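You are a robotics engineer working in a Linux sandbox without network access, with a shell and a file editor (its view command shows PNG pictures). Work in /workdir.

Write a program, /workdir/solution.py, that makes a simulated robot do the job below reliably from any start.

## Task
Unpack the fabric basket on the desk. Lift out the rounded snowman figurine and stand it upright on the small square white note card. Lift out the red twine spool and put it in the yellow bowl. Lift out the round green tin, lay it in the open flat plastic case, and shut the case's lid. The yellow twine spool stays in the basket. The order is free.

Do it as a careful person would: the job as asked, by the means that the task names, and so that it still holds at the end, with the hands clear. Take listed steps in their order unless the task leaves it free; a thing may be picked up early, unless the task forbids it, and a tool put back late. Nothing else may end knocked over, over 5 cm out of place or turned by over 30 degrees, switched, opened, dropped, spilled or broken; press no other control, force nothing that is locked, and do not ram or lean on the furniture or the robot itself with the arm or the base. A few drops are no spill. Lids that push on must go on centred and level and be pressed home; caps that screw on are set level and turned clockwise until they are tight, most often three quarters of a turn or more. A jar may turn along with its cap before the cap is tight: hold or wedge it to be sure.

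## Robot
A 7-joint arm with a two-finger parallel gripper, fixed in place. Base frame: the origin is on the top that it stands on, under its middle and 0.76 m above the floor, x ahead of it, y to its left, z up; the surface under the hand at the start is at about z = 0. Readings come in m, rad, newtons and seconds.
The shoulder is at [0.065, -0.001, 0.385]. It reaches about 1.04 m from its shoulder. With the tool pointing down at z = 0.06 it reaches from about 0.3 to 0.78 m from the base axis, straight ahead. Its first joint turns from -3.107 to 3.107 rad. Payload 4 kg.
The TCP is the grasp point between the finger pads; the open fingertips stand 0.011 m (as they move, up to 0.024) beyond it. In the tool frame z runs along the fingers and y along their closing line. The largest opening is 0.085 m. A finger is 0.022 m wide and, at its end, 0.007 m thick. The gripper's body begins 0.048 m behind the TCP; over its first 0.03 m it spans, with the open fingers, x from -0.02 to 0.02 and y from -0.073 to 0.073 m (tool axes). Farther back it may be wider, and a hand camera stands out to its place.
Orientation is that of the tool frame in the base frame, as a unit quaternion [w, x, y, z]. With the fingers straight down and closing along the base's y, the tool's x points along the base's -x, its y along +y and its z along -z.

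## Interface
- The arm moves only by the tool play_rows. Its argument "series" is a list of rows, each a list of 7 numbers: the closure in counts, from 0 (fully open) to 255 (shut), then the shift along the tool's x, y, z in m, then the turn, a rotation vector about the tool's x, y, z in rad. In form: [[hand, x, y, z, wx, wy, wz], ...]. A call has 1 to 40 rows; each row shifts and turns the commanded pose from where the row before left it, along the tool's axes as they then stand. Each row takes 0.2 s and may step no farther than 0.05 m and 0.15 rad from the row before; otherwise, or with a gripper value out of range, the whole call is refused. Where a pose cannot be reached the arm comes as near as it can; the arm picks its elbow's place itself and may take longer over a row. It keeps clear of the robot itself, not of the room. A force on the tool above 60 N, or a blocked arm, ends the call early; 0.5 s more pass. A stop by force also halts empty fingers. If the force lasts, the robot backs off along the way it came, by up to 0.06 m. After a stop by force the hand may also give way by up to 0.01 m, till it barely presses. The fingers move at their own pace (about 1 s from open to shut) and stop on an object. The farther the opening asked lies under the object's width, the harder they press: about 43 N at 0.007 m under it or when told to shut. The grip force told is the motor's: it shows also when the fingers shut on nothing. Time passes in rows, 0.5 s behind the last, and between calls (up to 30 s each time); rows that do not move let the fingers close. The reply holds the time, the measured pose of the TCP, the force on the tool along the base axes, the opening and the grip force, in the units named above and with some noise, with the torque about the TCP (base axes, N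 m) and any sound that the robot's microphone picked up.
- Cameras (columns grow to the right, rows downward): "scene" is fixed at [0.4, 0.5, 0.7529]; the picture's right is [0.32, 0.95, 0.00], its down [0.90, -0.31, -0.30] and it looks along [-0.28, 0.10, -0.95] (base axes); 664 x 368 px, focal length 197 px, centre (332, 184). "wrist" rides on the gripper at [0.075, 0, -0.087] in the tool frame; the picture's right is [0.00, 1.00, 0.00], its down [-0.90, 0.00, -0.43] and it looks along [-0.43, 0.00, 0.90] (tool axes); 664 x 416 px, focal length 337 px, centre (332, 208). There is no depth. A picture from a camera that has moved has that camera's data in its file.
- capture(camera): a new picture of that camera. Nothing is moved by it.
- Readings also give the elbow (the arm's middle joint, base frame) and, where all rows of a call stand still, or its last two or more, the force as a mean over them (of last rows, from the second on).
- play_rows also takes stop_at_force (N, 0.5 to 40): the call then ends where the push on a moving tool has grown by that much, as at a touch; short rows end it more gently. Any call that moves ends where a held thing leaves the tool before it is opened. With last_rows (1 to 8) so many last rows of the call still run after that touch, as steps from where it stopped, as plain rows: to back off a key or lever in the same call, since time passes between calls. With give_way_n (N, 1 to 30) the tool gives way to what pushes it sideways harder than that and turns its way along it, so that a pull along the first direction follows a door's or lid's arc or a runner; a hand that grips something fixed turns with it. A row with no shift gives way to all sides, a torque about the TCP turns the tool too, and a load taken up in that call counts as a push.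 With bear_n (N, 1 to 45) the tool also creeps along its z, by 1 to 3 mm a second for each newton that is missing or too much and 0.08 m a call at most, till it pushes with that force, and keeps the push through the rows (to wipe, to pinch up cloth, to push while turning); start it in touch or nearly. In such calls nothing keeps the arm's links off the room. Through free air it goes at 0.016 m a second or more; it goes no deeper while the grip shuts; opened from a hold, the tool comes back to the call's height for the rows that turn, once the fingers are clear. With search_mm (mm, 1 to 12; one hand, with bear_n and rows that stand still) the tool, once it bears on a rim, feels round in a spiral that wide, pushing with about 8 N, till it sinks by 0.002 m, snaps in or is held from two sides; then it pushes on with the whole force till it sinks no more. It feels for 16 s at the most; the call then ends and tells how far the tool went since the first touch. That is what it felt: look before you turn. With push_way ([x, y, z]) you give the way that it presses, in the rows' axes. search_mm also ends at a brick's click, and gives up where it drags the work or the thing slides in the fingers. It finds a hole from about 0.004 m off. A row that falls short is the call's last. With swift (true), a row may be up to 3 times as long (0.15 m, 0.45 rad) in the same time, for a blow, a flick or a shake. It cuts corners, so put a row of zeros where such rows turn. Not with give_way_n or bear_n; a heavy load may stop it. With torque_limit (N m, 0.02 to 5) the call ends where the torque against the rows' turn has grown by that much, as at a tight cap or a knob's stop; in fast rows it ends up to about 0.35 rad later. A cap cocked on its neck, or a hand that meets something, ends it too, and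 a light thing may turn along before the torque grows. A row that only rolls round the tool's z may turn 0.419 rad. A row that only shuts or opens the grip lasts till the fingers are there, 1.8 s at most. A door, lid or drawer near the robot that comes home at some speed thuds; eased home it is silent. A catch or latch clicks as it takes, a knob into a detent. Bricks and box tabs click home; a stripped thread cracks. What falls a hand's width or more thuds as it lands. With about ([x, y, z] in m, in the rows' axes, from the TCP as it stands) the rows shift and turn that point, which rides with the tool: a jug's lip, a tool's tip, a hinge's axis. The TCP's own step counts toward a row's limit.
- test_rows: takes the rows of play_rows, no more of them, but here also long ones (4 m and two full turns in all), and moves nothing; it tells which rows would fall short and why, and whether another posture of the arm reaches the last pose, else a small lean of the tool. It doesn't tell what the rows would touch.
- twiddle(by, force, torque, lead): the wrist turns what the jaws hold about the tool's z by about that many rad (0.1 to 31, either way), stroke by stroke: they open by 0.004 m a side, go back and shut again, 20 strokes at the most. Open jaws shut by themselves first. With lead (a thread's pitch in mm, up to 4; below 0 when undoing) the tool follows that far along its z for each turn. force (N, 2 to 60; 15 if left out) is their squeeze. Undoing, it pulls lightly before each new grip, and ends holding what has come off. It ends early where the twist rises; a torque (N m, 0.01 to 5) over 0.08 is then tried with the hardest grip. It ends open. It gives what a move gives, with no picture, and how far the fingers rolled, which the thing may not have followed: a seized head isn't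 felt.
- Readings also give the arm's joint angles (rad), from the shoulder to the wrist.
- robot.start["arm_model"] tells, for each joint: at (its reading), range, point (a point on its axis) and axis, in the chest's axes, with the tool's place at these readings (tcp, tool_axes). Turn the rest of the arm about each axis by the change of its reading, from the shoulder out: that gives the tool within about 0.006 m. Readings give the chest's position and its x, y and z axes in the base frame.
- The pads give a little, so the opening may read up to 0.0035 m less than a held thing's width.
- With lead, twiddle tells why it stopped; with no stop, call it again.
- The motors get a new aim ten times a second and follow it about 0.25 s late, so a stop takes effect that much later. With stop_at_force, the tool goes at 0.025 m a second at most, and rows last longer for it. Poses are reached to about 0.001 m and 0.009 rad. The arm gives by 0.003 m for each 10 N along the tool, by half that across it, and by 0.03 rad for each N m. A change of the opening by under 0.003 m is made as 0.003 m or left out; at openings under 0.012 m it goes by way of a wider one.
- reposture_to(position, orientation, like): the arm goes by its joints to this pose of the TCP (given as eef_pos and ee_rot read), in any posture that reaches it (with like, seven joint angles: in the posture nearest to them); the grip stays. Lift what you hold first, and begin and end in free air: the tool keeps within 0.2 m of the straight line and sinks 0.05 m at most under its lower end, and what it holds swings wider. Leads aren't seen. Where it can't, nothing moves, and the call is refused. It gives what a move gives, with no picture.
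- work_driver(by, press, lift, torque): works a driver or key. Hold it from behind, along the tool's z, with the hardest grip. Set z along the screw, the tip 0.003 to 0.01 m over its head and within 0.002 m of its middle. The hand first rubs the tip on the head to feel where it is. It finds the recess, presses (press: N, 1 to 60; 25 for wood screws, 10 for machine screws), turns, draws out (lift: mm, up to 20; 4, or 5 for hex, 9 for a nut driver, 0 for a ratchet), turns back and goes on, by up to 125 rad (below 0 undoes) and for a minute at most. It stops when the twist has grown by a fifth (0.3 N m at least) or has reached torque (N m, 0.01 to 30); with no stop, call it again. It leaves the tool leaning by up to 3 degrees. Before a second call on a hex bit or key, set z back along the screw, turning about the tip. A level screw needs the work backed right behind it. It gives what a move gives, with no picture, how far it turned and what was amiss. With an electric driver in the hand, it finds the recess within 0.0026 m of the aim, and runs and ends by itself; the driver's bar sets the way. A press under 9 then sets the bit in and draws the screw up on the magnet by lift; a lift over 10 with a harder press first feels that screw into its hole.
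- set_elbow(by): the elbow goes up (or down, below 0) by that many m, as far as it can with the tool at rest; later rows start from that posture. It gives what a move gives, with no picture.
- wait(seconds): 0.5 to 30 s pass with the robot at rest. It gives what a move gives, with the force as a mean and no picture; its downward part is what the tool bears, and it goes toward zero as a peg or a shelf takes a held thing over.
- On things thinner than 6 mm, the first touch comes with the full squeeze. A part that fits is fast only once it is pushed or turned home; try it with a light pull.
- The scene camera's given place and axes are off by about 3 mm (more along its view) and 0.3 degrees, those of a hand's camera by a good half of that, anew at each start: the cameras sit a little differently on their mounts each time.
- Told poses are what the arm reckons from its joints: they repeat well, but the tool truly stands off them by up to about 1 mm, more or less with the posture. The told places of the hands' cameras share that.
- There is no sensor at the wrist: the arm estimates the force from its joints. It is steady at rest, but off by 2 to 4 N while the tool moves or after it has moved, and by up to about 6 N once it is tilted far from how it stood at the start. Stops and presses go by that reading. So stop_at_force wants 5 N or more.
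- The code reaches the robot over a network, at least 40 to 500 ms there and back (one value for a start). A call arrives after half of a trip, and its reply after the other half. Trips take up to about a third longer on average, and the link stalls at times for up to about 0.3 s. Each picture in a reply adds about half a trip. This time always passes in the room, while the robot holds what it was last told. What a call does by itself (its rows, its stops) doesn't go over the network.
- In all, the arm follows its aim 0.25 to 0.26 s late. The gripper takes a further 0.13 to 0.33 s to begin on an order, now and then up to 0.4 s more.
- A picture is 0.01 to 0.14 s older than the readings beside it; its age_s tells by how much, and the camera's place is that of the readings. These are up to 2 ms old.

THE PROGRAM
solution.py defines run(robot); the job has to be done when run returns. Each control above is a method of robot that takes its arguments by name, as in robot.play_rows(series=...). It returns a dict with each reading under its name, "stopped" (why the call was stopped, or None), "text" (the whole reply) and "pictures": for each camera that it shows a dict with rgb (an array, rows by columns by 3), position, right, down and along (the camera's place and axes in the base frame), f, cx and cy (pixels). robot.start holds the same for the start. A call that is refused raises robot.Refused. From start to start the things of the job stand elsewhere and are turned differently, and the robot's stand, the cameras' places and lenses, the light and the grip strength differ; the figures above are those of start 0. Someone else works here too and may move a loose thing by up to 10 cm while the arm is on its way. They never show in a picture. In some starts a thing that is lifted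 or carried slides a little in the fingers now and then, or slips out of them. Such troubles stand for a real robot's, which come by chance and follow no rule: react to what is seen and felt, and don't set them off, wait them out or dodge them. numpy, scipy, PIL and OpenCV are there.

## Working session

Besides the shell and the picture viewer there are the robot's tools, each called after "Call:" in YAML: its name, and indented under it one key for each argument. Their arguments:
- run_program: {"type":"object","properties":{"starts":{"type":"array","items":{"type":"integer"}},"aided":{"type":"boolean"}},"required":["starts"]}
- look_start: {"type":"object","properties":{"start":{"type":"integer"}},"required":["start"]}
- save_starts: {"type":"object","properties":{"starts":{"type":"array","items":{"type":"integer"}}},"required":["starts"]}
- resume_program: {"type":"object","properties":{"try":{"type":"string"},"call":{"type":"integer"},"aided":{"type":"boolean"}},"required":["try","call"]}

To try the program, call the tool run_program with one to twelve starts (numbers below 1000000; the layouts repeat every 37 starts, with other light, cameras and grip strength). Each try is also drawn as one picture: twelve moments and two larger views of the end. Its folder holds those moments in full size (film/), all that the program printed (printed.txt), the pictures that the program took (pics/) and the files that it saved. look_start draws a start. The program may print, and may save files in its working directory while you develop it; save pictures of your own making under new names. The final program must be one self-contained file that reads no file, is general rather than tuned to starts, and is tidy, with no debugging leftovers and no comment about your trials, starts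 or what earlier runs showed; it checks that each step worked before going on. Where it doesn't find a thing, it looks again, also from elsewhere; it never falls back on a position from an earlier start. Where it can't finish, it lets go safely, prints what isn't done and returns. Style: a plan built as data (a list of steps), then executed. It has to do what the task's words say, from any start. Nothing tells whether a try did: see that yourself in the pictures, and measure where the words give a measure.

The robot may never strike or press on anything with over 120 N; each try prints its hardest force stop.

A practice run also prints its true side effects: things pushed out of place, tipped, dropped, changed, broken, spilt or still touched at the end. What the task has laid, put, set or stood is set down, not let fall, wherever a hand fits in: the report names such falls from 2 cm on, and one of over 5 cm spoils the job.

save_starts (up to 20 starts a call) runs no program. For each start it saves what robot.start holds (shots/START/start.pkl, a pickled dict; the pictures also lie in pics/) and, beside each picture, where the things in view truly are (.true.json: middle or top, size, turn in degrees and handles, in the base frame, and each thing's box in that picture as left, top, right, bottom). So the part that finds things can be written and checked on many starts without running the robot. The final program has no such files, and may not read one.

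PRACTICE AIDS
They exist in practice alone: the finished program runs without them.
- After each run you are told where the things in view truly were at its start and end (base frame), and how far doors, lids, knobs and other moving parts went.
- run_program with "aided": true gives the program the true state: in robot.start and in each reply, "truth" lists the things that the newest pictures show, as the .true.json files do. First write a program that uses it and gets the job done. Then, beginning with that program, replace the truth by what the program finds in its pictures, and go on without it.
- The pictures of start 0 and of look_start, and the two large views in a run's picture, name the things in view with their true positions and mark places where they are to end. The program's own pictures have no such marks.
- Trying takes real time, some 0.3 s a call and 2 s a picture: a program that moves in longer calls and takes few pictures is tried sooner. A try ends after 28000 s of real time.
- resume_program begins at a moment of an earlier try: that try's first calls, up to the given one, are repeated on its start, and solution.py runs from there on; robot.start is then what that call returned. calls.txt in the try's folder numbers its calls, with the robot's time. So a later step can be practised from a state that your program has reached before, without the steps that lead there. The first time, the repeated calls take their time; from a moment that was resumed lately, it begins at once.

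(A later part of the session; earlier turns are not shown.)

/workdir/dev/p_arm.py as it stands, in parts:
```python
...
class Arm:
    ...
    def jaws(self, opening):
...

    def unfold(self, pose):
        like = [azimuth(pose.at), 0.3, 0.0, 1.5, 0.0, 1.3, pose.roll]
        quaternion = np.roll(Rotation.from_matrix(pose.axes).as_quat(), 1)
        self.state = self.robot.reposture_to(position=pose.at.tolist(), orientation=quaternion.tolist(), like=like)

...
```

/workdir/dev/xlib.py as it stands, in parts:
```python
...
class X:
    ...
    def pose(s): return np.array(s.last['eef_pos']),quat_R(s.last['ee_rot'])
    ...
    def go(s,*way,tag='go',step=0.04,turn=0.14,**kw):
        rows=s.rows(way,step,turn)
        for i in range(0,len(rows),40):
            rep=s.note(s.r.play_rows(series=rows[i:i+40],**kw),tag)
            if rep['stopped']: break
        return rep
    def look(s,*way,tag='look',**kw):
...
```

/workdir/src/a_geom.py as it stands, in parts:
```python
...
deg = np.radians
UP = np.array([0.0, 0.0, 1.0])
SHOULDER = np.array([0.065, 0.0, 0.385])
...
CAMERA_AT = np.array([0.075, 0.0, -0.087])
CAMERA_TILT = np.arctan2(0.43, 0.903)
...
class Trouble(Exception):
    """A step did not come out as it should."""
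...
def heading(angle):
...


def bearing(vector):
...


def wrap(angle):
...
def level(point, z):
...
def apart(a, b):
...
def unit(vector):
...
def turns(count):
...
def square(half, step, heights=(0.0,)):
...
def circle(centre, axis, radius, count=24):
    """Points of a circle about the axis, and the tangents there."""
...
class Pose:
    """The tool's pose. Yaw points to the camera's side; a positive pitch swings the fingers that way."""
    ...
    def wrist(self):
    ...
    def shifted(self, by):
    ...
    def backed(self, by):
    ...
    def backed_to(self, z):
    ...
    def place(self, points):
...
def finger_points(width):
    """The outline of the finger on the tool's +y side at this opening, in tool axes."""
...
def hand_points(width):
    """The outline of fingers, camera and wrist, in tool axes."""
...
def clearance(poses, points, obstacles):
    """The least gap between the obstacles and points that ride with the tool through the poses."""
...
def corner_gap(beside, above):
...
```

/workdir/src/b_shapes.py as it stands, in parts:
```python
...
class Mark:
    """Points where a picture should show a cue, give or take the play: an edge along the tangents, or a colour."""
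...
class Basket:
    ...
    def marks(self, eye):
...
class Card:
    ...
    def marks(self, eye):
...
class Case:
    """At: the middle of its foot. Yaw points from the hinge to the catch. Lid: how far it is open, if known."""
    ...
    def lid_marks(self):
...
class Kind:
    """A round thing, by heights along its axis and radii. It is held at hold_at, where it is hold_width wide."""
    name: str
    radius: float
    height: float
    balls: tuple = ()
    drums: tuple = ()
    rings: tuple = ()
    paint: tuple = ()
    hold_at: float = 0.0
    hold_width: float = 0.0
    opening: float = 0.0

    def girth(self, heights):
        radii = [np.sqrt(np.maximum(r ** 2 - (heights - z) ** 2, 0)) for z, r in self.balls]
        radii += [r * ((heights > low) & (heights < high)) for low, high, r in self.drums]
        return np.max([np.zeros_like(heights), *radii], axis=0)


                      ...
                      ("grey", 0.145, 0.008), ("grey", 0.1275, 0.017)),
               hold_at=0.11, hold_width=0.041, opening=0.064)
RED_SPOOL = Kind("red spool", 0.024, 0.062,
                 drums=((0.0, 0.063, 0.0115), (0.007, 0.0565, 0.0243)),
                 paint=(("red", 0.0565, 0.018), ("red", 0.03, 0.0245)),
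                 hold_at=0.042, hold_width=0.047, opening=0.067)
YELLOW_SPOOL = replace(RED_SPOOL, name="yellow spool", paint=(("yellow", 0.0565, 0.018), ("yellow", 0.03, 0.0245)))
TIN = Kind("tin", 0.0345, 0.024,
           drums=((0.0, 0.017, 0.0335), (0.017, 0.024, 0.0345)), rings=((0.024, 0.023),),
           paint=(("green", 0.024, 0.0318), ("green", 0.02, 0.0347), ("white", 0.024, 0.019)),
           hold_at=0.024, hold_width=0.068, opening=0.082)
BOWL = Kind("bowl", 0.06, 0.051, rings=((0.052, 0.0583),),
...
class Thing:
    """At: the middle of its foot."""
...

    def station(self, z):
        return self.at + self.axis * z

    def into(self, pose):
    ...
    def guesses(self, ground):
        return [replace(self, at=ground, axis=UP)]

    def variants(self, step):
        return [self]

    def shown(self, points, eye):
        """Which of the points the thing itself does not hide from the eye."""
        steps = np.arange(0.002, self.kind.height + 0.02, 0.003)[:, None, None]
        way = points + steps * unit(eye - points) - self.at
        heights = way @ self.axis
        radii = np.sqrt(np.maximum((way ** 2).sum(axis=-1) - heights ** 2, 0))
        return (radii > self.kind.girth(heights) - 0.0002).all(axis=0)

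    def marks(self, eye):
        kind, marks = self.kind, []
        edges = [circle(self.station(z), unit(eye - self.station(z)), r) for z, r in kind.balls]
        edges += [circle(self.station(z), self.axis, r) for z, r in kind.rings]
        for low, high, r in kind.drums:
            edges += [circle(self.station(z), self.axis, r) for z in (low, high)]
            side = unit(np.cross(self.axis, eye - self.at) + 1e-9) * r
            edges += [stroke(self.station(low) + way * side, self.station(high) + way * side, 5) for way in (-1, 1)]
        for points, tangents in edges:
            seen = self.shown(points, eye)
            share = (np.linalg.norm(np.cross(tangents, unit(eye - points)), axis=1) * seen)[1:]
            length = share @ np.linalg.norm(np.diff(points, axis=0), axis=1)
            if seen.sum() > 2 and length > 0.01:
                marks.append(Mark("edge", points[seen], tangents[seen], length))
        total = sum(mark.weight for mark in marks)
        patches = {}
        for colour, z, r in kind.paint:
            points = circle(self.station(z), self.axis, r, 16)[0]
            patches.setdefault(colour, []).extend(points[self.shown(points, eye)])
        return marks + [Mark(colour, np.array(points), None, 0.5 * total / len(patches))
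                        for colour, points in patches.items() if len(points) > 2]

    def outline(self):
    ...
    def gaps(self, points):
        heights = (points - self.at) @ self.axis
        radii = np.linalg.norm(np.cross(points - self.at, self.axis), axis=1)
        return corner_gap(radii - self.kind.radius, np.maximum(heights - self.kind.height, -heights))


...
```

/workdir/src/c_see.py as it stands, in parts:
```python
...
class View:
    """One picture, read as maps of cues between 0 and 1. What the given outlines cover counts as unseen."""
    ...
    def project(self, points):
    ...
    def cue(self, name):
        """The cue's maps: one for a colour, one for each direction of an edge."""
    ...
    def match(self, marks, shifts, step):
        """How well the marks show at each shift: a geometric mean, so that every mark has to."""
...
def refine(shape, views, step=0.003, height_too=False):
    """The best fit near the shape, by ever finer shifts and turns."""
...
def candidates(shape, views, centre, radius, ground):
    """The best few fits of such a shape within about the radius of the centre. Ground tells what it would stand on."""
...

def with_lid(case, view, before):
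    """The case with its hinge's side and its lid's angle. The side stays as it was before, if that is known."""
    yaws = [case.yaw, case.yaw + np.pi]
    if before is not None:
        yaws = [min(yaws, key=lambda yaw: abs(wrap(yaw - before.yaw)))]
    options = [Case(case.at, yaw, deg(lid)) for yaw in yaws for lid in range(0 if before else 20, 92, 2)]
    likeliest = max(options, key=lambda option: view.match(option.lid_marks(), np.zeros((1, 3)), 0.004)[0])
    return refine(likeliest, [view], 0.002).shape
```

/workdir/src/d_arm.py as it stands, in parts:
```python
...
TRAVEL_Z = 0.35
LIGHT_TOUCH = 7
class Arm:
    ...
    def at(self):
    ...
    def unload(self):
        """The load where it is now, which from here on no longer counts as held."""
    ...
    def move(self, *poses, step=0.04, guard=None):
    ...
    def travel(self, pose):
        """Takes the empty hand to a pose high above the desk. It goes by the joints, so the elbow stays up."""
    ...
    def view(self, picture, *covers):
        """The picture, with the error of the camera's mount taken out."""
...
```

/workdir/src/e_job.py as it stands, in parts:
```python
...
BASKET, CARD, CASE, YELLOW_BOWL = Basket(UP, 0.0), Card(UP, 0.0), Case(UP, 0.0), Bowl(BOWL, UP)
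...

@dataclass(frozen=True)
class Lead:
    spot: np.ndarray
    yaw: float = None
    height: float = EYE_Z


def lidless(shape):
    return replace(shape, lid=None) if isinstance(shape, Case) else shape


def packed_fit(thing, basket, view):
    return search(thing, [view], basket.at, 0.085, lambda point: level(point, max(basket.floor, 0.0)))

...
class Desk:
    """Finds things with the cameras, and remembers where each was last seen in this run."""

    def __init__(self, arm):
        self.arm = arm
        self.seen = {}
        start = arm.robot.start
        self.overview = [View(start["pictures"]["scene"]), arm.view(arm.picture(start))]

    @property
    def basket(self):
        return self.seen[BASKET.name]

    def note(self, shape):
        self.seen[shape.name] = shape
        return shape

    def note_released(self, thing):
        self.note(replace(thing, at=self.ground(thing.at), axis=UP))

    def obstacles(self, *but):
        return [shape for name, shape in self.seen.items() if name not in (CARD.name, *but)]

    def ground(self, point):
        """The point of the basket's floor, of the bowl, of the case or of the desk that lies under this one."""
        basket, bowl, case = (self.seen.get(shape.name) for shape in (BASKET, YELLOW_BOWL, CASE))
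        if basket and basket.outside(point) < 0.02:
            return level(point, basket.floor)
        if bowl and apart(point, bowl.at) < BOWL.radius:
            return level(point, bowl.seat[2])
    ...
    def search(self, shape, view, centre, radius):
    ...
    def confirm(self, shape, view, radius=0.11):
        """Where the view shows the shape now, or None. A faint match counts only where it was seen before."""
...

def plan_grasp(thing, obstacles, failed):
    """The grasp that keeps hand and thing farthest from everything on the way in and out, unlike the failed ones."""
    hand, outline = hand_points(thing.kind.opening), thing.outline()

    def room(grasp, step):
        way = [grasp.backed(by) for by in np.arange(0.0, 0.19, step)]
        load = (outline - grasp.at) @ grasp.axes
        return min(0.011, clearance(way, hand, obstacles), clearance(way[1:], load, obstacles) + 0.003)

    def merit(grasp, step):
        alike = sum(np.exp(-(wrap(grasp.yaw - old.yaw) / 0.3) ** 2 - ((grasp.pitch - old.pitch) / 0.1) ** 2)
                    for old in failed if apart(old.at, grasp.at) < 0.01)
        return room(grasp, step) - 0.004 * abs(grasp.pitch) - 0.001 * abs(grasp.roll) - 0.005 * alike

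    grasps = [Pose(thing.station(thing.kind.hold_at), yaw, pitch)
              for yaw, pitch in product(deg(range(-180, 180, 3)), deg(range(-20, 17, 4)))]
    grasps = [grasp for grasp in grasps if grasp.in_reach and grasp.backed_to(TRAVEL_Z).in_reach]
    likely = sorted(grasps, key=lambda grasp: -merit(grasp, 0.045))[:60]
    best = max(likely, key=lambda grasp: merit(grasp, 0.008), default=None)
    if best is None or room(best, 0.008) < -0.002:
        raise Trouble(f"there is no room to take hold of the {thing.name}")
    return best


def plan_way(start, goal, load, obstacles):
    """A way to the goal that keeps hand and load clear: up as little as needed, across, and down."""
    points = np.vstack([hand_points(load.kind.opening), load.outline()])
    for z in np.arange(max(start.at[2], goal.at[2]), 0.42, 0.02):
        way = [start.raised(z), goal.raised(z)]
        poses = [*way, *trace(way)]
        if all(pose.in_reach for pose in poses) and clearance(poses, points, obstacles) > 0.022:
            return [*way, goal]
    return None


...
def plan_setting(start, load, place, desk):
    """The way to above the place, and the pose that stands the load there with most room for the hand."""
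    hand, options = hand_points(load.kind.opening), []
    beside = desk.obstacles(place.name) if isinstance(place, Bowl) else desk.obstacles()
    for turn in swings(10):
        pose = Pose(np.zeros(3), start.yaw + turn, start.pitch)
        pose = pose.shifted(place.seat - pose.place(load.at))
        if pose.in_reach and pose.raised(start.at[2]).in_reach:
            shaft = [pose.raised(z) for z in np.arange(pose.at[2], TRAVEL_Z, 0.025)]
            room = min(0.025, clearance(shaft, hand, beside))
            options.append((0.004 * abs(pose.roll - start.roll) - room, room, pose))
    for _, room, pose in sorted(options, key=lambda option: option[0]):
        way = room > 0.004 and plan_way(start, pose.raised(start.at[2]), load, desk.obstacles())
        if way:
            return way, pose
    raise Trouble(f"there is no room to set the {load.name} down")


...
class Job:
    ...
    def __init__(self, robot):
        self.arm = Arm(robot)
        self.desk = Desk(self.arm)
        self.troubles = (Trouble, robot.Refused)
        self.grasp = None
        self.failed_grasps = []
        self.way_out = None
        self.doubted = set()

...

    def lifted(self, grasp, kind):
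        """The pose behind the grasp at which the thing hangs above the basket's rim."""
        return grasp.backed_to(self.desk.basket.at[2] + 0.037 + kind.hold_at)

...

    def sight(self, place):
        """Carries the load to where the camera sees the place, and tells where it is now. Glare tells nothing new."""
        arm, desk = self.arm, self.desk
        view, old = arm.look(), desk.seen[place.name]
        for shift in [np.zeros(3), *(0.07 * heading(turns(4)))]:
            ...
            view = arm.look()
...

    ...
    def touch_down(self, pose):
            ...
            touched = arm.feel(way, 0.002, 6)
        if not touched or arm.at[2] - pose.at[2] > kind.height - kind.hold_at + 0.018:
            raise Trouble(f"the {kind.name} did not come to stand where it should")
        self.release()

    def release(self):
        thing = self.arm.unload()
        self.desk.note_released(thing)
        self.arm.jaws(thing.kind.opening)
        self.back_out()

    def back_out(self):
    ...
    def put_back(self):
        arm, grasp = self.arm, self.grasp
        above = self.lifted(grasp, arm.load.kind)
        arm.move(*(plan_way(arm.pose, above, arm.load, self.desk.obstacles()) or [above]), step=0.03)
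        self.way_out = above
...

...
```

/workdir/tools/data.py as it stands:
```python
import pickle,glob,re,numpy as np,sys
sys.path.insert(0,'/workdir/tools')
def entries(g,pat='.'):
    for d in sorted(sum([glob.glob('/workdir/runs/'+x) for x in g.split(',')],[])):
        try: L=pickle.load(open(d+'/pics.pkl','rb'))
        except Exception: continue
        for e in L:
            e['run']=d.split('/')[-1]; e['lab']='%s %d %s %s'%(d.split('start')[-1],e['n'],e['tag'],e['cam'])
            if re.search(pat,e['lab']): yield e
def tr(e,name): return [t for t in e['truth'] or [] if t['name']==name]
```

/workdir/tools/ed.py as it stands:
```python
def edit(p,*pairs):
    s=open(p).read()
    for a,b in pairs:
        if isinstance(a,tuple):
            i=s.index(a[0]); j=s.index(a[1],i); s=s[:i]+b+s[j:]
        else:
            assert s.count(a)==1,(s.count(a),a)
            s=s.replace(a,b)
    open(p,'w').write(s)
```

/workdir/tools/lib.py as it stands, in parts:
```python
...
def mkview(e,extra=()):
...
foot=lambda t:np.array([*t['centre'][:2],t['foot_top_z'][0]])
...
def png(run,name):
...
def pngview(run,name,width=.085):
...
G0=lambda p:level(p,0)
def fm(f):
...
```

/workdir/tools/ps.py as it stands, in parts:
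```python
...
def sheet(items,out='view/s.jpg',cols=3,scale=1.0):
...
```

View /workdir/view/s.jpg

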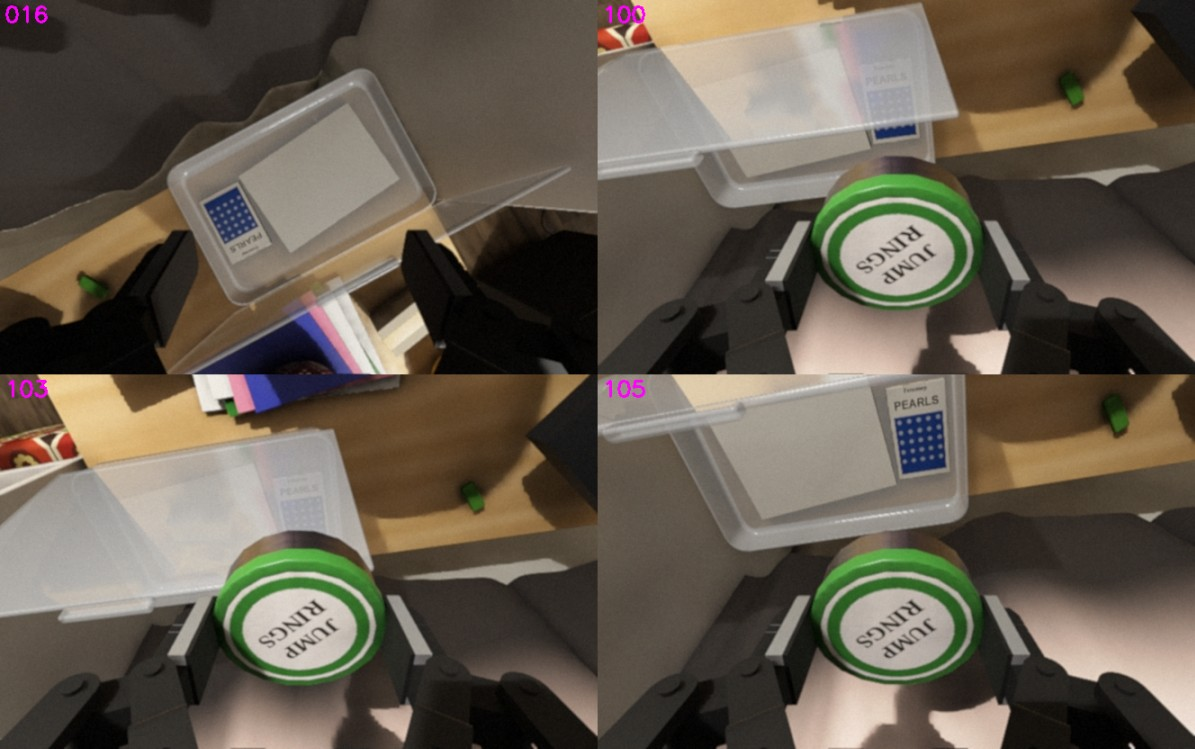

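```bash
cd /workdir && cat >> tools/lib.py <<'P'
def pngpose(run,name):
    d=png(run,name); A=np.column_stack([d['right'],d['down'],d['along']]); c,s=np.cos(CAMERA_TILT),np.sin(CAMERA_TILT)
    R=A@np.array([[0,1,0],[-c,0,-s],[-s,0,c]]); yaw=bearing(R[:,1])+np.pi/2
    return Pose(np.array(d['position'])-R@CAMERA_AT,yaw,float(np.arctan2(R[:,2]@heading(yaw),-R[2,2])))
def heldview(run,name,kind):
    p=pngpose(run,name); F=finger_points(kind.hold_width); t=Thing(kind,p.at-UP*kind.hold_at)
    return View(png(run,name),[p.place(x*m) for m in ((1,1,1),(1,-1,1)) for x in (F[F[:,2]>-0.03],F[F[:,2]<-0.02])]+[t.outline()])
fp=lambda p:'%s y%.0f p%.0f'%(p.at.round(3).tolist(),np.degrees(p.yaw),np.degrees(p.pitch))
def names(run): return [p.split('/')[-1][:-4] for p in sorted(glob.glob('/workdir/runs/%s/pics/*wrist.png'%run))]
P
cat > /tmp/a.py <<'P'
exec(open('/workdir/tools/lib.py').read())
r='023_start415'; C=Case(np.array([.328,.527,0]),deg(134))
for n in ('100','103','105','119','124','126','132','134','136'):
    v=heldview(r,n+'_wrist',TIN); print(n,fp(pngpose(r,n+'_wrist')),'| here',fm(refine(C,[v])),'| best',fm(search(CASE,[v],C.at,.11,G0)))
r='023_start422'; C=Case(np.array([.25,.422,0]),deg(-45)); N=names(r); print([n[:3] for n in N])
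for n in N[5:9]+N[-10:-3]:
    v=heldview(r,n,TIN) if n in N[-10:-5] else pngview(r,n); print(n[:3],fp(pngpose(r,n)),'| here',fm(refine(C,[v])),'| best',fm(search(CASE,[v],C.at,.11,G0)))
P
python3 /tmp/a.py
```

```text
100 [0.266, 0.405, 0.335] y-54 p-8 | here 0.27 [0.328, 0.525, 0.0] y135 | best 0.27 [0.329, 0.525, 0.0] y135
103 [0.306, 0.373, 0.336] y-54 p-8 | here 0.17 [0.328, 0.526, 0.0] y134 | best 0.18 [0.245, 0.232, 0.0] y58
105 [0.264, 0.475, 0.336] y-54 p-8 | here 0.33 [0.327, 0.526, 0.0] y135 | best 0.33 [0.327, 0.526, 0.0] y135
119 [0.416, 0.203, 0.36] y-64 p25 | here 0.17 [0.335, 0.519, 0.0] y134 | best 0.17 [0.622, 0.445, 0.0] y35
124 [0.395, 0.177, 0.246] y9 p-8 | here 0.15 [0.334, 0.523, 0.0] y133 | best 0.20 [0.191, 0.616, 0.0] y142
126 [0.379, 0.175, 0.117] y9 p-8 | here 0.15 [0.318, 0.521, 0.0] y135 | best 0.17 [0.218, 0.254, 0.0] y107
132 [0.398, 0.176, 0.264] y9 p-8 | here 0.16 [0.334, 0.524, 0.0] y133 | best 0.20 [0.191, 0.617, 0.0] y142
134 [0.357, 0.464, 0.336] y-50 p-8 | here 0.19 [0.339, 0.523, 0.0] y134 | best 0.22 [0.339, 0.522, 0.0] y133
136 [0.338, 0.404, 0.336] y-50 p-8 | here 0.21 [0.339, 0.52, 0.0] y134 | best 0.20 [0.208, 0.244, 0.0] y67
['000', '003', '005', '007', '010', '014', '016', '019', '021', '024', '027', '032', '034', '040', '043', '046', '049', '051', '055', '064', '066', '072', '074', '080', '083', '086', '095', '097', '103', '105', '111', '113', '117', '125', '128', '143', '147']
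014 [0.393, 0.137, 0.36] y117 p26 | here 0.30 [0.248, 0.422, 0.0] y-45 | best 0.30 [0.248, 0.422, 0.0] y135
016 [0.28, 0.293, 0.36] y127 p25 | here 0.47 [0.251, 0.419, 0.0] y-45 | best 0.47 [0.251, 0.419, 0.0] y135
019 [0.265, 0.395, 0.36] y117 p25 | here 0.45 [0.25, 0.421, 0.0] y-45 | best 0.45 [0.25, 0.42, 0.0] y135
021 [0.582, 0.267, 0.36] y34 p26 | here 0.20 [0.248, 0.426, 0.0] y-45 | best 0.21 [0.502, 0.374, 0.0] y48
097 [0.383, 0.17, 0.36] y-67 p25 | here 0.16 [0.25, 0.429, 0.0] y-47 | best 0.19 [0.35, 0.137, 0.0] y50
103 [0.366, 0.146, 0.239] y6 p-8 | here 0.18 [0.251, 0.427, 0.0] y-44 | best 0.16 [0.309, 0.275, 0.0] y55
105 [0.346, 0.143, 0.109] y6 p-8 | here 0.15 [0.248, 0.422, 0.0] y-45 | best 0.16 [0.266, 0.212, 0.0] y48
111 [0.367, 0.144, 0.255] y6 p-8 | here 0.19 [0.249, 0.424, 0.0] y-44 | best 0.17 [0.244, 0.533, 0.0] y7
113 [0.372, 0.482, 0.336] y-34 p-8 | here 0.38 [0.253, 0.425, 0.0] y-45 | best 0.38 [0.252, 0.424, 0.0] y135
117 [0.259, 0.416, 0.111] y-24 p-9 | here 0.24 [0.252, 0.426, 0.0] y-46 | best 0.25 [0.219, 0.398, 0.0] y133
125 [0.275, 0.388, 0.361] y116 p25 | here 0.46 [0.25, 0.421, 0.0] y-45 | best 0.46 [0.25, 0.42, 0.0] y135
```

```bash
cd /workdir && cat > /tmp/a.py <<'P'
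exec(open('/workdir/tools/lib.py').read())
from ps import sheet
for r in ('023_start426','023_start427'):
    print(r,' | '.join(n[:3]+' '+fp(pngpose(r,n)) for n in names(r) if 50<int(n[:3])<(85 if r[-1]=='6' else 125)))
P
python3 /tmp/a.py; cut -d' ' -f1,2,4 runs/023_start427/calls.txt | sed 's/play_rows/p/;s/capture/C/;s/reposture_to/R/' | sed -n 40,127p | tr '\n' ';'
```

```text
023_start426 054 [0.408, 0.282, 0.36] y-1 p26 | 057 [0.3, 0.304, 0.361] y-42 p25 | 062 [0.313, 0.302, 0.243] y255 p-16 | 065 [0.321, 0.334, 0.129] y255 p-16 | 069 [0.301, 0.305, 0.36] y-42 p26 | 072 [0.345, 0.263, 0.361] y137 p25 | 074 [0.349, 0.328, 0.36] y143 p25 | 076 [0.391, 0.238, 0.36] y131 p25 | 079 [0.35, 0.328, 0.361] y143 p25 | 081 [0.39, 0.236, 0.36] y130 p25 | 083 [0.33, 0.472, 0.36] y88 p26
023_start427 058 [0.478, 0.211, 0.36] y-1 p25 | 061 [0.378, 0.238, 0.361] y-57 p25 | 066 [0.383, 0.233, 0.243] y255 p-16 | 069 [0.393, 0.264, 0.129] y255 p-16 | 074 [0.378, 0.238, 0.361] y-57 p26 | 079 [0.389, 0.189, 0.243] y39 p8 | 081 [0.403, 0.199, 0.13] y39 p8 | 087 [0.388, 0.186, 0.276] y39 p8 | 090 [0.575, 0.296, 0.277] y39 p8 | 093 [0.606, 0.356, 0.121] y39 p8 | 102 [0.58, 0.34, 0.36] y34 p25 | 104 [0.377, 0.239, 0.36] y-57 p25 | 109 [0.363, 0.216, 0.244] y6 p-8 | 111 [0.346, 0.213, 0.112] y6 p-8 | 117 [0.365, 0.215, 0.259] y6 p-8 | 119 [0.369, 0.553, 0.336] y-34 p-8 | 123 [0.258, 0.484, 0.111] y-23 p-8
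40 124.8 p;41 126.3 p;42 127.5 p;43 130.2 R;44 130.6 C;45 135.3 R;46 135.8 C;47 138.1 p;48 146.0 R;49 147.5 p;50 148.0 C;51 154.1 p;52 154.4 C;53 156.9 p;54 158.6 p;55 162.3 R;56 162.8 C;57 164.7 p;58 175.2 R;59 176.7 p;60 177.2 C;61 182.9 p;62 183.3 C;63 186.5 p;64 188.9 p;65 190.0 p;66 193.3 p;67 193.7 C;68 198.0 p;69 198.4 C;70 200.8 p;71 202.9 p;72 203.3 C;73 209.9 p;74 211.6 p;75 215.3 p;76 216.9 p;77 218.2 p;78 221.0 R;79 221.4 C;80 229.7 R;81 230.1 C;82 232.4 p;83 242.3 R;84 244.6 p;85 245.0 C;86 251.6 p;87 252.0 C;88 255.3 p;89 257.6 p;90 258.7 p;91 261.4 p;92 261.9 C;93 266.6 p;94 267.0 C;95 269.8 p;96 272.3 p;97 272.7 C;98 279.1 p;99 280.7 p;100 284.8 p;101 286.4 p;102 287.6 p;103 296.4 R;104 296.9 C;105 298.4 p;106 299.6 R;107 300.1 C;108 303.3 p;109 313.3 R;110 315.5 p;111 319.4 p;112 331.8 p;113 333.4 p;114 336.3 p;115 338.2 p;116 342.1 p;117 343.3 p;118 347.4 p;119 348.7 p;120 351.6 p;121 354.0 p;122 361.4 R;123 361.9 C;124 363.3 p;125 368.2 R;126 368.6 C;127 370.6 p;
```

```bash
cd /workdir && python3 - <<'P'
import sys; sys.path.insert(0,'/workdir/tools')
from ps import *
sheet([(r+' '+n,cv2.imread('runs/023_start%s/pics/%s_wrist.png'%(r,n))[...,::-1]) for r,n in (('426','062'),('426','065'),('426','069'),('422','117'),('422','125'),('422','128'))],cols=3,scale=.7)
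P
cut -d' ' -f1,2,4 runs/023_start422/calls.txt | sed 's/play_rows/p/;s/capture/C/;s/reposture_to/R/' | sed -n 88,120p | tr '\n' ';'
```

```text
88 208.9 p;89 209.0 C;90 213.2 p;91 213.2 C;92 215.5 p;93 217.9 p;94 218.0 C;95 224.2 p;96 225.3 p;97 228.3 p;98 229.6 p;99 230.3 p;100 239.3 R;101 239.4 C;102 240.3 p;103 241.2 R;104 241.2 C;105 243.7 p;106 253.5 R;107 254.8 p;108 258.4 p;109 270.4 p;110 271.6 p;111 274.8 p;112 275.8 p;113 278.5 p;114 280.5 p;115 287.9 R;116 288.0 C;117 288.9 p;118 293.2 R;119 293.3 C;120 294.6 p;
```

View /workdir/view/s.jpg

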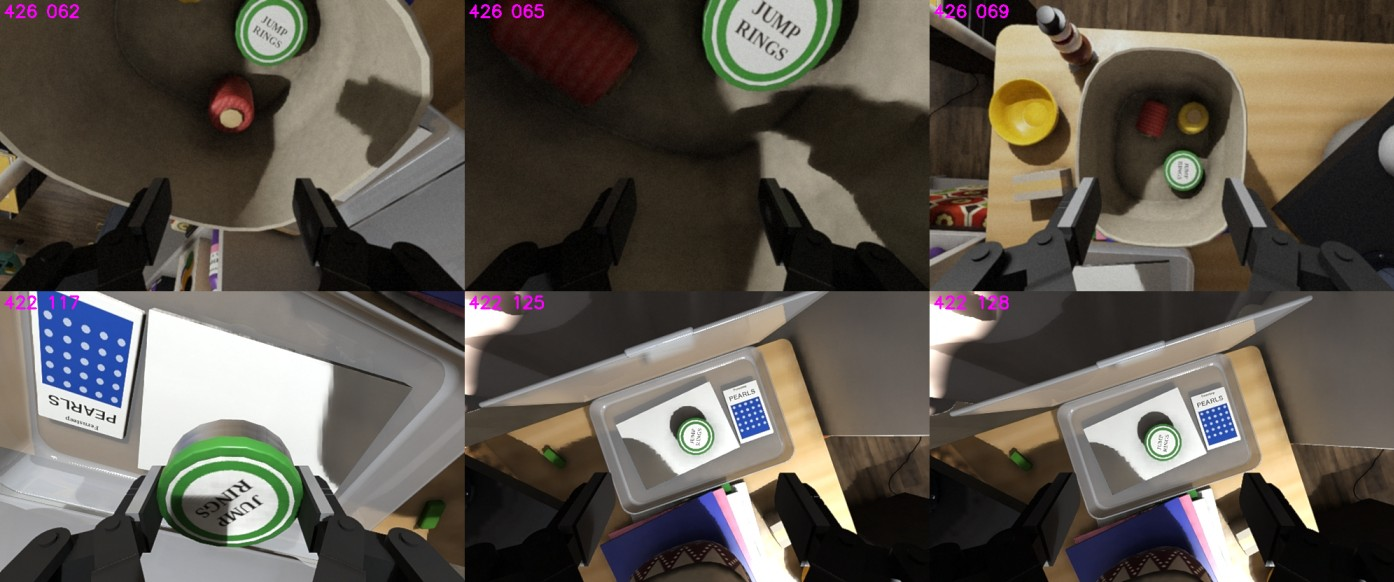

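```bash
cd /workdir && cp -r src dev/src_023 && python3 - <<'P'
exec(open('tools/ed.py').read())
edit('src/b_shapes.py',
('''@dataclass(frozen=True)
class Kind:
    """A round thing, by heights along its axis and radii. It is held at hold_at, where it is hold_width wide."""
''','''@dataclass(frozen=True)
class Hold:
    """A way to take a thing: how high above what it rests on, how wide it is there, how far the jaws open for it."""
    height: float
    width: float
    opening: float
    yaws: tuple = tuple(turns(120))


@dataclass(frozen=True)
class Kind:
    """A round thing, by heights along its axis and radii."""
'''),
('''    hold_at: float = 0.0
    hold_width: float = 0.0
    opening: float = 0.0
''','''    hold: Hold = None
    may_lie: bool = False
'''),
('hold_at=0.11, hold_width=0.041, opening=0.064)','hold=Hold(0.11, 0.041, 0.064))'),
('hold_at=0.042, hold_width=0.047, opening=0.067)','hold=Hold(0.042, 0.047, 0.067), may_lie=True)'),
('''YELLOW_SPOOL = replace(RED_SPOOL, name="yellow spool", paint=(("yellow", 0.0565, 0.018), ("yellow", 0.03, 0.0245)))''',
'''YELLOW_SPOOL = replace(RED_SPOOL, name="yellow spool", may_lie=False,
                       paint=(("yellow", 0.0565, 0.018), ("yellow", 0.03, 0.0245)))'''),
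('hold_at=0.024, hold_width=0.068, opening=0.082)','hold=Hold(0.024, 0.068, 0.082))'),
('''    def station(self, z):
        return self.at + self.axis * z
''','''    @property
    def paint(self):
        return self.kind.paint

    def holds(self):
        return [self.kind.hold]

    def station(self, z):
        return self.at + self.axis * z

    def settled(self, ground):
        return replace(self, at=ground, axis=UP)
'''),
('''        return [replace(self, at=ground, axis=UP)]

    def variants(self, step):
        return [self]
''','''        lying = [Toppled(self.kind, ground, heading(deg(yaw))) for yaw in range(0, 180, 30) if self.kind.may_lie]
        return [Thing(self.kind, ground), *lying]

    def variants(self, step):
        return [self]
'''),
('unit(eye - points) - self.at\n','unit(eye - points) - self.station(0.0)\n'),
('np.cross(self.axis, eye - self.at)','np.cross(self.axis, eye - self.station(0.0))'),
('for colour, z, r in kind.paint:','for colour, z, r in self.paint:'),
('''        heights = (points - self.at) @ self.axis
        radii = np.linalg.norm(np.cross(points - self.at, self.axis), axis=1)
        return corner_gap(radii - self.kind.radius, np.maximum(heights - self.kind.height, -heights))
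''','''        offsets = points - self.station(0.0)
        heights, radii = offsets @ self.axis, np.linalg.norm(np.cross(offsets, self.axis), axis=1)
        return corner_gap(radii - self.kind.radius, np.maximum(heights - self.kind.height, -heights))


@dataclass(frozen=True)
class Toppled(Thing):
    """A spool on its side. At: the point that it lies on, under its middle."""
    up: np.ndarray = field(default_factory=UP.copy)

    @property
    def paint(self):
        colour, middle, radius = self.kind.paint[-1]
        return [(colour, middle + offset, radius) for offset in (-0.018, 0.002, 0.021)]

    def holds(self):
        """Across its axis, or by its ends."""
        yaws = bearing(self.axis) + deg([side + play for side in (0, 180) for play in range(-15, 16, 3)])
        return [Hold(1.5 * self.kind.radius, width, width + 0.015, tuple(yaws + turn))
                for width, turn in ((self.kind.hold.width, 0.0), (self.kind.height, np.pi / 2))]

    def station(self, z):
        return self.at + self.up * self.kind.radius + self.axis * (z - self.kind.height / 2)

    def settled(self, ground):
        return Toppled(self.kind, ground, heading(bearing(self.axis)))

    def into(self, pose):
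        return replace(super().into(pose), up=self.up @ pose.axes)

    def out_of(self, pose):
        return replace(super().out_of(pose), up=pose.axes @ self.up)

    def variants(self, step):
        return [replace(self, axis=heading(bearing(self.axis) + way * step / 0.02)) for way in (0, -1, 1)]
'''))
edit('src/c_see.py',
(('def with_lid(','    return refine(likeliest'),
'''def with_lid(case, views, before):
    """The case with its hinge's side and its lid's angle. The side stays as it was before, if that is known."""
    def shows(option):
        return sum(view.match(option.lid_marks(), square(0.003, 0.0015), 0.002).max() for view in views)

    yaws = [case.yaw, case.yaw + np.pi]
    if before is not None:
        yaws = [min(yaws, key=lambda yaw: abs(wrap(yaw - before.yaw)))]
    options = [Case(case.at, yaw, deg(lid)) for yaw in yaws for lid in range(0 if before else 20, 92, 2)]
'''),
('    return refine(likeliest, [view], 0.002).shape','    return refine(max(options, key=shows), views[-1:], 0.002).shape'))
edit('src/e_job.py',
('self.note(replace(thing, at=self.ground(thing.at), axis=UP))','self.note(thing.settled(self.ground(thing.at)))'),
(('def plan_grasp(','def plan_way('),
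'''def plan_grasp(thing, obstacles, failed):
    """The grasp that keeps hand and thing farthest from everything on the way in and out, unlike the failed ones."""
    outline = thing.outline()

    def room(grasp, hold, step):
        way = [grasp.backed(by) for by in np.arange(0.0, 0.19, step)]
        hand, load = hand_points(hold.opening), (outline - grasp.at) @ grasp.axes
        return min(0.011, clearance(way, hand, obstacles), clearance(way[1:], load, obstacles) + 0.003)

    def merit(grasp, hold, step):
        alike = sum(np.exp(-(wrap(grasp.yaw - old.yaw) / 0.3) ** 2 - ((grasp.pitch - old.pitch) / 0.1) ** 2)
                    for old in failed if apart(old.at, grasp.at) < 0.01)
        return room(grasp, hold, step) - 0.004 * abs(grasp.pitch) - 0.001 * abs(grasp.roll) - 0.005 * alike

    options = [(Pose(thing.at + UP * hold.height, wrap(yaw), pitch), hold)
               for hold in thing.holds() for yaw, pitch in product(hold.yaws, deg(range(-20, 17, 4)))]
    options = [(grasp, hold) for grasp, hold in options if grasp.in_reach and grasp.backed_to(TRAVEL_Z).in_reach]
    likely = sorted(options, key=lambda option: -merit(*option, 0.045))[:60]
    best = max(likely, key=lambda option: merit(*option, 0.008), default=None)
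    if best is None or room(*best, 0.008) < -0.002:
        raise Trouble(f"there is no room to take hold of the {thing.name}")
    return best


'''),
('np.vstack([hand_points(load.kind.opening), load.outline()])','np.vstack([hand_points(load.kind.hold.opening), load.outline()])'),
('hand, options = hand_points(load.kind.opening), []','hand, options = hand_points(load.kind.hold.opening), []'),
('        self.grasp = None\n','        self.grasp = self.hold = None\n'),
(('    def lifted(self','    def sight(self'),
'''    def lifted(self):
        """The pose behind the last grasp at which the thing hangs above the basket's rim."""
        return self.grasp.backed_to(self.desk.basket.at[2] + 0.037 + self.hold.height)

    def pick(self, thing):
        arm, desk, name = self.arm, self.desk, thing.name
        for _ in range(3):
            grasp, hold = plan_grasp(thing, desk.obstacles(name), self.failed_grasps)
            arm.jaws(hold.opening)
            arm.travel(grasp.backed_to(TRAVEL_Z))
            self.way_out = grasp.backed_to(max(desk.basket.at[2] + 0.045, grasp.at[2] + 0.09))
            arm.move(self.way_out)
            planned, thing = thing, desk.confirm(thing, arm.look())
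            if thing is None:
                raise Trouble(f"the {name} is not where it was seen")
            if apart(thing.at, planned.at) < 0.004 and thing.upright == planned.upright:
                break
        else:
            raise Trouble(f"the {name} was not seen in the same place twice")
        grasp = grasp.shifted(level(thing.at - planned.at, 0.0) / 2)
        self.failed_grasps.append(grasp)
        arm.move(grasp.backed(0.05), guard=LIGHT_TOUCH)
        thing = desk.confirm(thing, arm.look(), 0.05)
        if thing is None or apart(thing.at, grasp.at) > 0.006:
            raise Trouble(f"the {name} has moved")
        arm.move(grasp, guard=LIGHT_TOUCH)
        arm.jaws(0.0)
        if abs(arm.width - hold.width) > 0.007:
            arm.jaws(hold.opening)
            raise Trouble(f"the fingers did not close on the {name}")
        self.grasp, self.hold = self.failed_grasps.pop(), hold
        self.way_out = self.lifted()
        arm.load = replace(desk.seen.pop(name), at=level(grasp.at, thing.at[2])).into(grasp)
        arm.move(grasp.shifted(0.01 * UP))
        self.back_out()

'''),
('kind.height - kind.hold_at + 0.018','kind.height - self.hold.height + 0.018'),
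('''        thing = self.arm.unload()
        self.desk.note_released(thing)
        self.arm.jaws(thing.kind.opening)
''','''        self.desk.note_released(self.arm.unload())
        self.arm.jaws(self.hold.opening)
'''),
('''        arm, grasp = self.arm, self.grasp
        above = self.lifted(grasp, arm.load.kind)
''','''        arm, grasp, above = self.arm, self.grasp, self.lifted()
'''))
P
sed -i 's/kind.hold_width/kind.hold.width/; s/kind.hold_at/kind.hold.height/' tools/lib.py
cat > /tmp/a.py <<'P'
exec(open('/workdir/tools/lib.py').read())
def both(V,c,r,ground):
    C=candidates(Thing(RED_SPOOL,UP),V,c,r,ground)
    return max([f for f in C if f.shape.upright],default=None),max([f for f in C if not f.shape.upright],default=None)
sc=lambda f:round(f.score,2) if f else 0
if sys.argv[1]=='0':
    o=[]
    for e in entries('018_*,022_start30*','wrist'):
        if not re.search('find_thing:s|pick:spool|check:spool|survey',e['tag']): continue
        sp=sorted(tr(e,'twine spool'),key=lambda t:-t['centre'][1])
        if not sp or sp[0]['centre'][1]<.2: continue
        p=foot(sp[0]); t=time.time(); a,b=both([mkview(e)],p+(.01,.01,0),.05,lambda q:level(q,p[2])); o.append((round(sc(a)-sc(b),2),sc(a),sc(b),e['lab'][:16]))
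    print(len(o),*sorted(o)[:8],sep='\n'); print('max lying',max(x[2] for x in o),time.time()-t)
else:
    for n in ('065','069','072','074','076'):
        a,b=both([pngview('023_start426',n+'_wrist')],np.array([.325,.283,0]),.085,lambda q:level(q,.037)); print(n,sc(a),fm(b),round(np.degrees(bearing(b.shape.axis))))
    for e in entries('022_start200','wrist'):
        if e['n']>=63 and (e['n'] in (63,65,81,99,101)):
            a,b=both([mkview(e)],np.array([.396,.141,0]),.085,lambda q:level(q,.037)); print(e['n'],a and fm(a),b and fm(b),[(t['centre'],t.get('tilt')) for t in tr(e,'twine spool') if t['centre'][1]>.1])
P
(python3 /tmp/a.py 0 > /tmp/o0 2>&1 & python3 /tmp/a.py 1 > /tmp/o1 2>&1; wait); cat /tmp/o0 /tmp/o1 | sed "s/np.float64//g"
```

```text
94
(0.17, 0.49, 0.32, '35 49 pick:spool')
(0.17, 0.5, 0.33, '31 61 pick:spool')
(0.19, 0.42, 0.23, '4 90 check:spool')
(0.2, 0.55, 0.35, '10 62 pick:spool')
(0.21, 0.52, 0.31, '10 64 pick:spool')
(0.21, 0.53, 0.32, '309 17 pick:spoo')
(0.21, 0.54, 0.33, '87 61 pick:spool')
(0.21, 0.55, 0.34, '26 48 pick:spool')
max lying 0.37 0.43664121627807617
065 0.32 0.35 [0.372, 0.264, 0.037] 113
069 0.3 0.35 [0.369, 0.265, 0.037] 120
072 0 0.37 [0.371, 0.26, 0.037] 118
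074 0 0.40 [0.372, 0.259, 0.037] 119
076 0.31 0.24 [0.365, 0.26, 0.037] 11
63 0.37 [0.428, 0.182, 0.037] 0.36 [0.437, 0.184, 0.037] [([0.435, 0.186, 0.072], 64)]
65 0.37 [0.428, 0.182, 0.037] 0.36 [0.436, 0.184, 0.037] [([0.435, 0.186, 0.072], 64)]
81 0.33 [0.43, 0.185, 0.037] 0.35 [0.44, 0.184, 0.037] [([0.437, 0.186, 0.071], 67)]
99 0.36 [0.446, 0.149, 0.037] 0.41 [0.441, 0.151, 0.037] [([0.441, 0.154, 0.059], 90)]
101 0.35 [0.446, 0.15, 0.037] 0.41 [0.44, 0.151, 0.037] [([0.441, 0.154, 0.059], 90)]
```

```bash
cd /workdir && cat > /tmp/a.py <<'P'
exec(open('/workdir/tools/lib.py').read())
L=[(png('023_start426',n+'_wrist'),pngview('023_start426',n+'_wrist'),np.array([.371,.262,.037])) for n in ('065','069','074','076')]
L+=[(e['pic'],mkview(e),np.array([.441,.154,.037])) for e in entries('022_start200','wrist') if e['n'] in (99,105)]
rows=[[],[]]
for p,v,c in L:
    f=max(refine(Toppled(RED_SPOOL,c,heading(deg(y))),[v],.002) for y in range(0,180,20)); s=f.shape
    print(fm(f),[(m.cue[0],round(m.weight,3),round(float(v.match([m],np.zeros((1,3)),.0005)[0]),2)) for m in s.marks(v.eye)])
    u=v.project(s.station(.031)); h=.05*v.focal/np.linalg.norm(s.at-v.eye); k=120/h
    M=np.array([[k,0,120-k*u[0]],[0,k,120-k*u[1]]]); im=cv2.warpAffine(np.clip(p['rgb']*1.7,0,255).astype(np.uint8),M,(240,240),flags=cv2.INTER_CUBIC); rows[0].append(im.copy())
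    for m in s.marks(v.eye):
        for q in v.project(m.points): cv2.circle(im,tuple((k*(q-u)+120).round().astype(int).tolist()),1,(0,255,255) if m.tangents is not None else (255,255,0),-1)
    rows[1].append(im)
cv2.imwrite('view/s.jpg',np.vstack([np.hstack(r) for r in rows])[...,::-1])
P
python3 /tmp/a.py | sed "s/np.float64//g; s/[(),']//g"
```

```text
0.33 [0.371 0.264 0.037] [e 0.05 0.23 e 0.084 0.2 e 0.057 0.23 r 0.096 0.72]
0.35 [0.369 0.264 0.037] [e 0.023 0.19 e 0.046 0.14 e 0.048 0.17 e 0.072 0.19 e 0.049 0.32 e 0.049 0.35 r 0.144 0.87]
0.40 [0.372 0.259 0.037] [e 0.025 0.25 e 0.047 0.19 e 0.052 0.32 e 0.081 0.19 e 0.048 0.35 e 0.048 0.32 r 0.151 0.92]
0.35 [0.371 0.26 0.037] [e 0.023 0.2 e 0.023 0.1 e 0.047 0.12 e 0.047 0.28 e 0.049 0.32 e 0.049 0.26 r 0.119 0.85]
0.41 [0.442 0.151 0.037] [e 0.024 0.3 e 0.046 0.23 e 0.048 0.22 e 0.072 0.21 e 0.049 0.32 e 0.049 0.4 r 0.144 0.91]
0.34 [0.442 0.151 0.037] [e 0.022 0.24 e 0.046 0.17 e 0.049 0.27 e 0.074 0.22 e 0.048 0.36 e 0.048 0.19 r 0.144 0.69]
```

View /workdir/view/s.jpg

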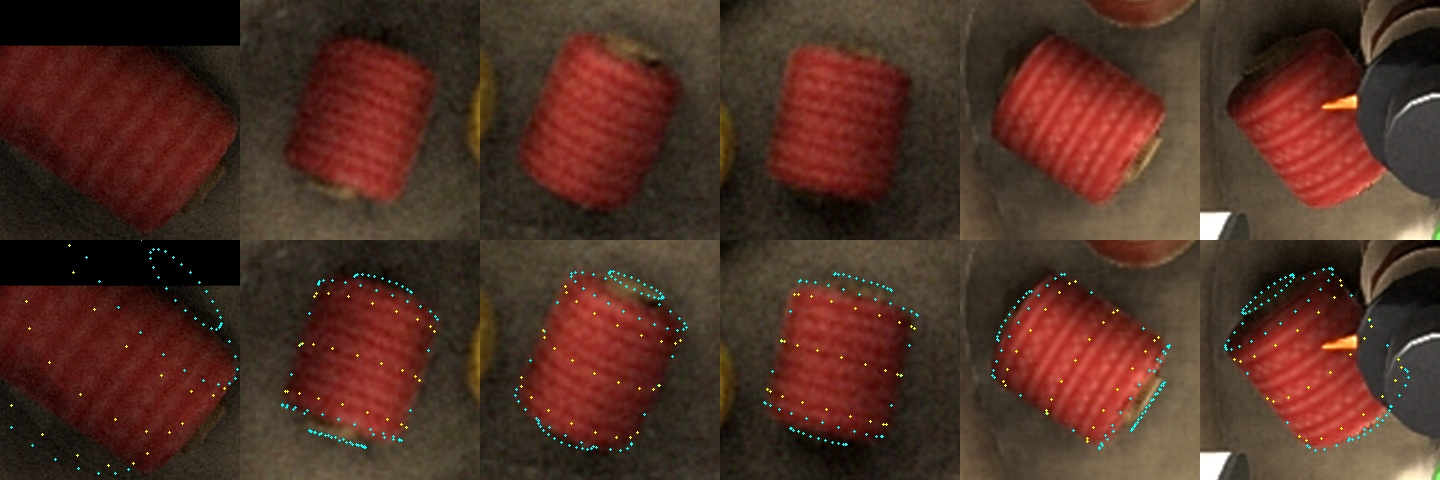

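```bash
cd /workdir && python3 - <<'P'
exec(open('tools/ed.py').read())
edit('src/b_shapes.py',
('''    @property
    def paint(self):
        return self.kind.paint

''',''),
('for colour, z, r in self.paint:','for colour, z, r in self.kind.paint:'),
('unit(eye - points) - self.station(0.0)\n','unit(eye - points) - self.at\n'),
('np.cross(self.axis, eye - self.station(0.0))','np.cross(self.axis, eye - self.at)'),
(('''    @property
    def paint(self):
        colour, middle''','''    def holds(self):
        """Across'''),'''    HALF_LENGTH, BELLY, SHOULDER = 0.0255, 0.0233, 0.0205

'''),
('''        return [replace(self, axis=heading(bearing(self.axis) + way * step / 0.02)) for way in (0, -1, 1)]
''','''        return [replace(self, axis=heading(bearing(self.axis) + way * step / 0.02)) for way in (0, -1, 1)]

    def marks(self, eye):
        """The twine's colour, and its outline against paler surroundings."""
        middle, marks = self.station(self.kind.height / 2), []
        side = unit(np.cross(eye - middle, self.axis))
        top = np.cross(self.axis, side)
        for way in (1, -1):
            along, out = way * self.axis, way * side
            end = middle + self.HALF_LENGTH * along
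            flank = np.linspace(-0.018 * along, 0.018 * along, 8) + middle + self.BELLY * out
            arc = heading(np.linspace(0.6, np.pi - 0.6, 8))[:, :2] @ [out, top * np.sign(along @ (end - eye))]
            marks += [Mark("paler", points, unit(np.gradient(points, axis=0)), play=0.001)
                      for points in (flank, end + self.SHOULDER * arc)]
        face = middle + 0.015 * top + square(0.016, 0.008)[:, :2] @ [self.axis, side]
        return [*marks, Mark(self.kind.paint[0][0], face, weight=2.0)]
'''))
P
sed -i 's/HALF_LENGTH, BELLY, SHOULDER/HALF_LENGTH, BELLY, END/; s/self.SHOULDER \* arc/self.END * arc/' src/b_shapes.py
cat > /tmp/a.py <<'P'
exec(open('/workdir/tools/lib.py').read())
def both(V,c,r,ground):
    C=candidates(Thing(RED_SPOOL,UP),V,c,r,ground)
    return max([f for f in C if f.shape.upright],default=None),max([f for f in C if not f.shape.upright],default=None)
sc=lambda f:round(f.score,2) if f else 0
if sys.argv[1]=='0':
    o=[]
    for e in entries('018_*,022_start30*','wrist'):
        if not re.search('find_thing:s|pick:spool|check:spool|survey',e['tag']): continue
        sp=sorted(tr(e,'twine spool'),key=lambda t:-t['centre'][1])
        if not sp or sp[0]['centre'][1]<.2: continue
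        p=foot(sp[0]); t=time.time(); a,b=both([mkview(e)],p+(.01,.01,0),.05,lambda q:level(q,p[2])); o.append((round(sc(a)-sc(b),2),sc(a),sc(b),e['lab'][:16]))
    print(len(o),*sorted(o)[:8],sep='\n'); print('max lying',max(x[2] for x in o),time.time()-t)
else:
    for n in ('065','069','072','074','076'):
        a,b=both([pngview('023_start426',n+'_wrist')],np.array([.325,.283,0]),.085,lambda q:level(q,.037)); print(n,sc(a),fm(b),round(np.degrees(bearing(b.shape.axis))))
    for e in entries('022_start200','wrist'):
        if e['n']>=63 and (e['n'] in (63,65,81,99,101)):
            a,b=both([mkview(e)],np.array([.396,.141,0]),.085,lambda q:level(q,.037)); print(e['n'],a and fm(a),b and fm(b),[(t['centre'],t.get('tilt')) for t in tr(e,'twine spool') if t['centre'][1]>.1])
P
(python3 /tmp/a.py 0 > /tmp/o0 2>&1 & python3 /tmp/a.py 1 > /tmp/o1 2>&1; wait); cat /tmp/o0 /tmp/o1 | sed "s/np.float64//g"
```

```text
94
(-0.69, 0, 0.69, '10 64 pick:spool')
(-0.69, 0, 0.69, '21 57 pick:spool')
(-0.69, 0, 0.69, '30 50 pick:spool')
(-0.65, 0, 0.65, '4 73 pick:spool ')
(-0.64, 0, 0.64, '26 50 pick:spool')
(-0.63, 0, 0.63, '35 49 pick:spool')
(-0.63, 0, 0.63, '87 61 pick:spool')
(-0.56, 0, 0.56, '302 35 pick:spoo')
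max lying 0.69 0.5185909271240234
065 0 0.70 [0.371, 0.27, 0.037] 124
069 0 0.75 [0.369, 0.264, 0.037] 119
072 0 0.74 [0.372, 0.259, 0.037] 120
074 0 0.77 [0.372, 0.259, 0.037] 117
076 0 0.74 [0.372, 0.26, 0.037] 119
63 None 0.71 [0.433, 0.184, 0.037] [([0.435, 0.186, 0.072], 64)]
65 None 0.71 [0.432, 0.185, 0.037] [([0.435, 0.186, 0.072], 64)]
81 None 0.68 [0.435, 0.186, 0.037] [([0.437, 0.186, 0.071], 67)]
99 None 0.76 [0.441, 0.152, 0.037] [([0.441, 0.154, 0.059], 90)]
101 None 0.76 [0.442, 0.152, 0.037] [([0.441, 0.154, 0.059], 90)]
```

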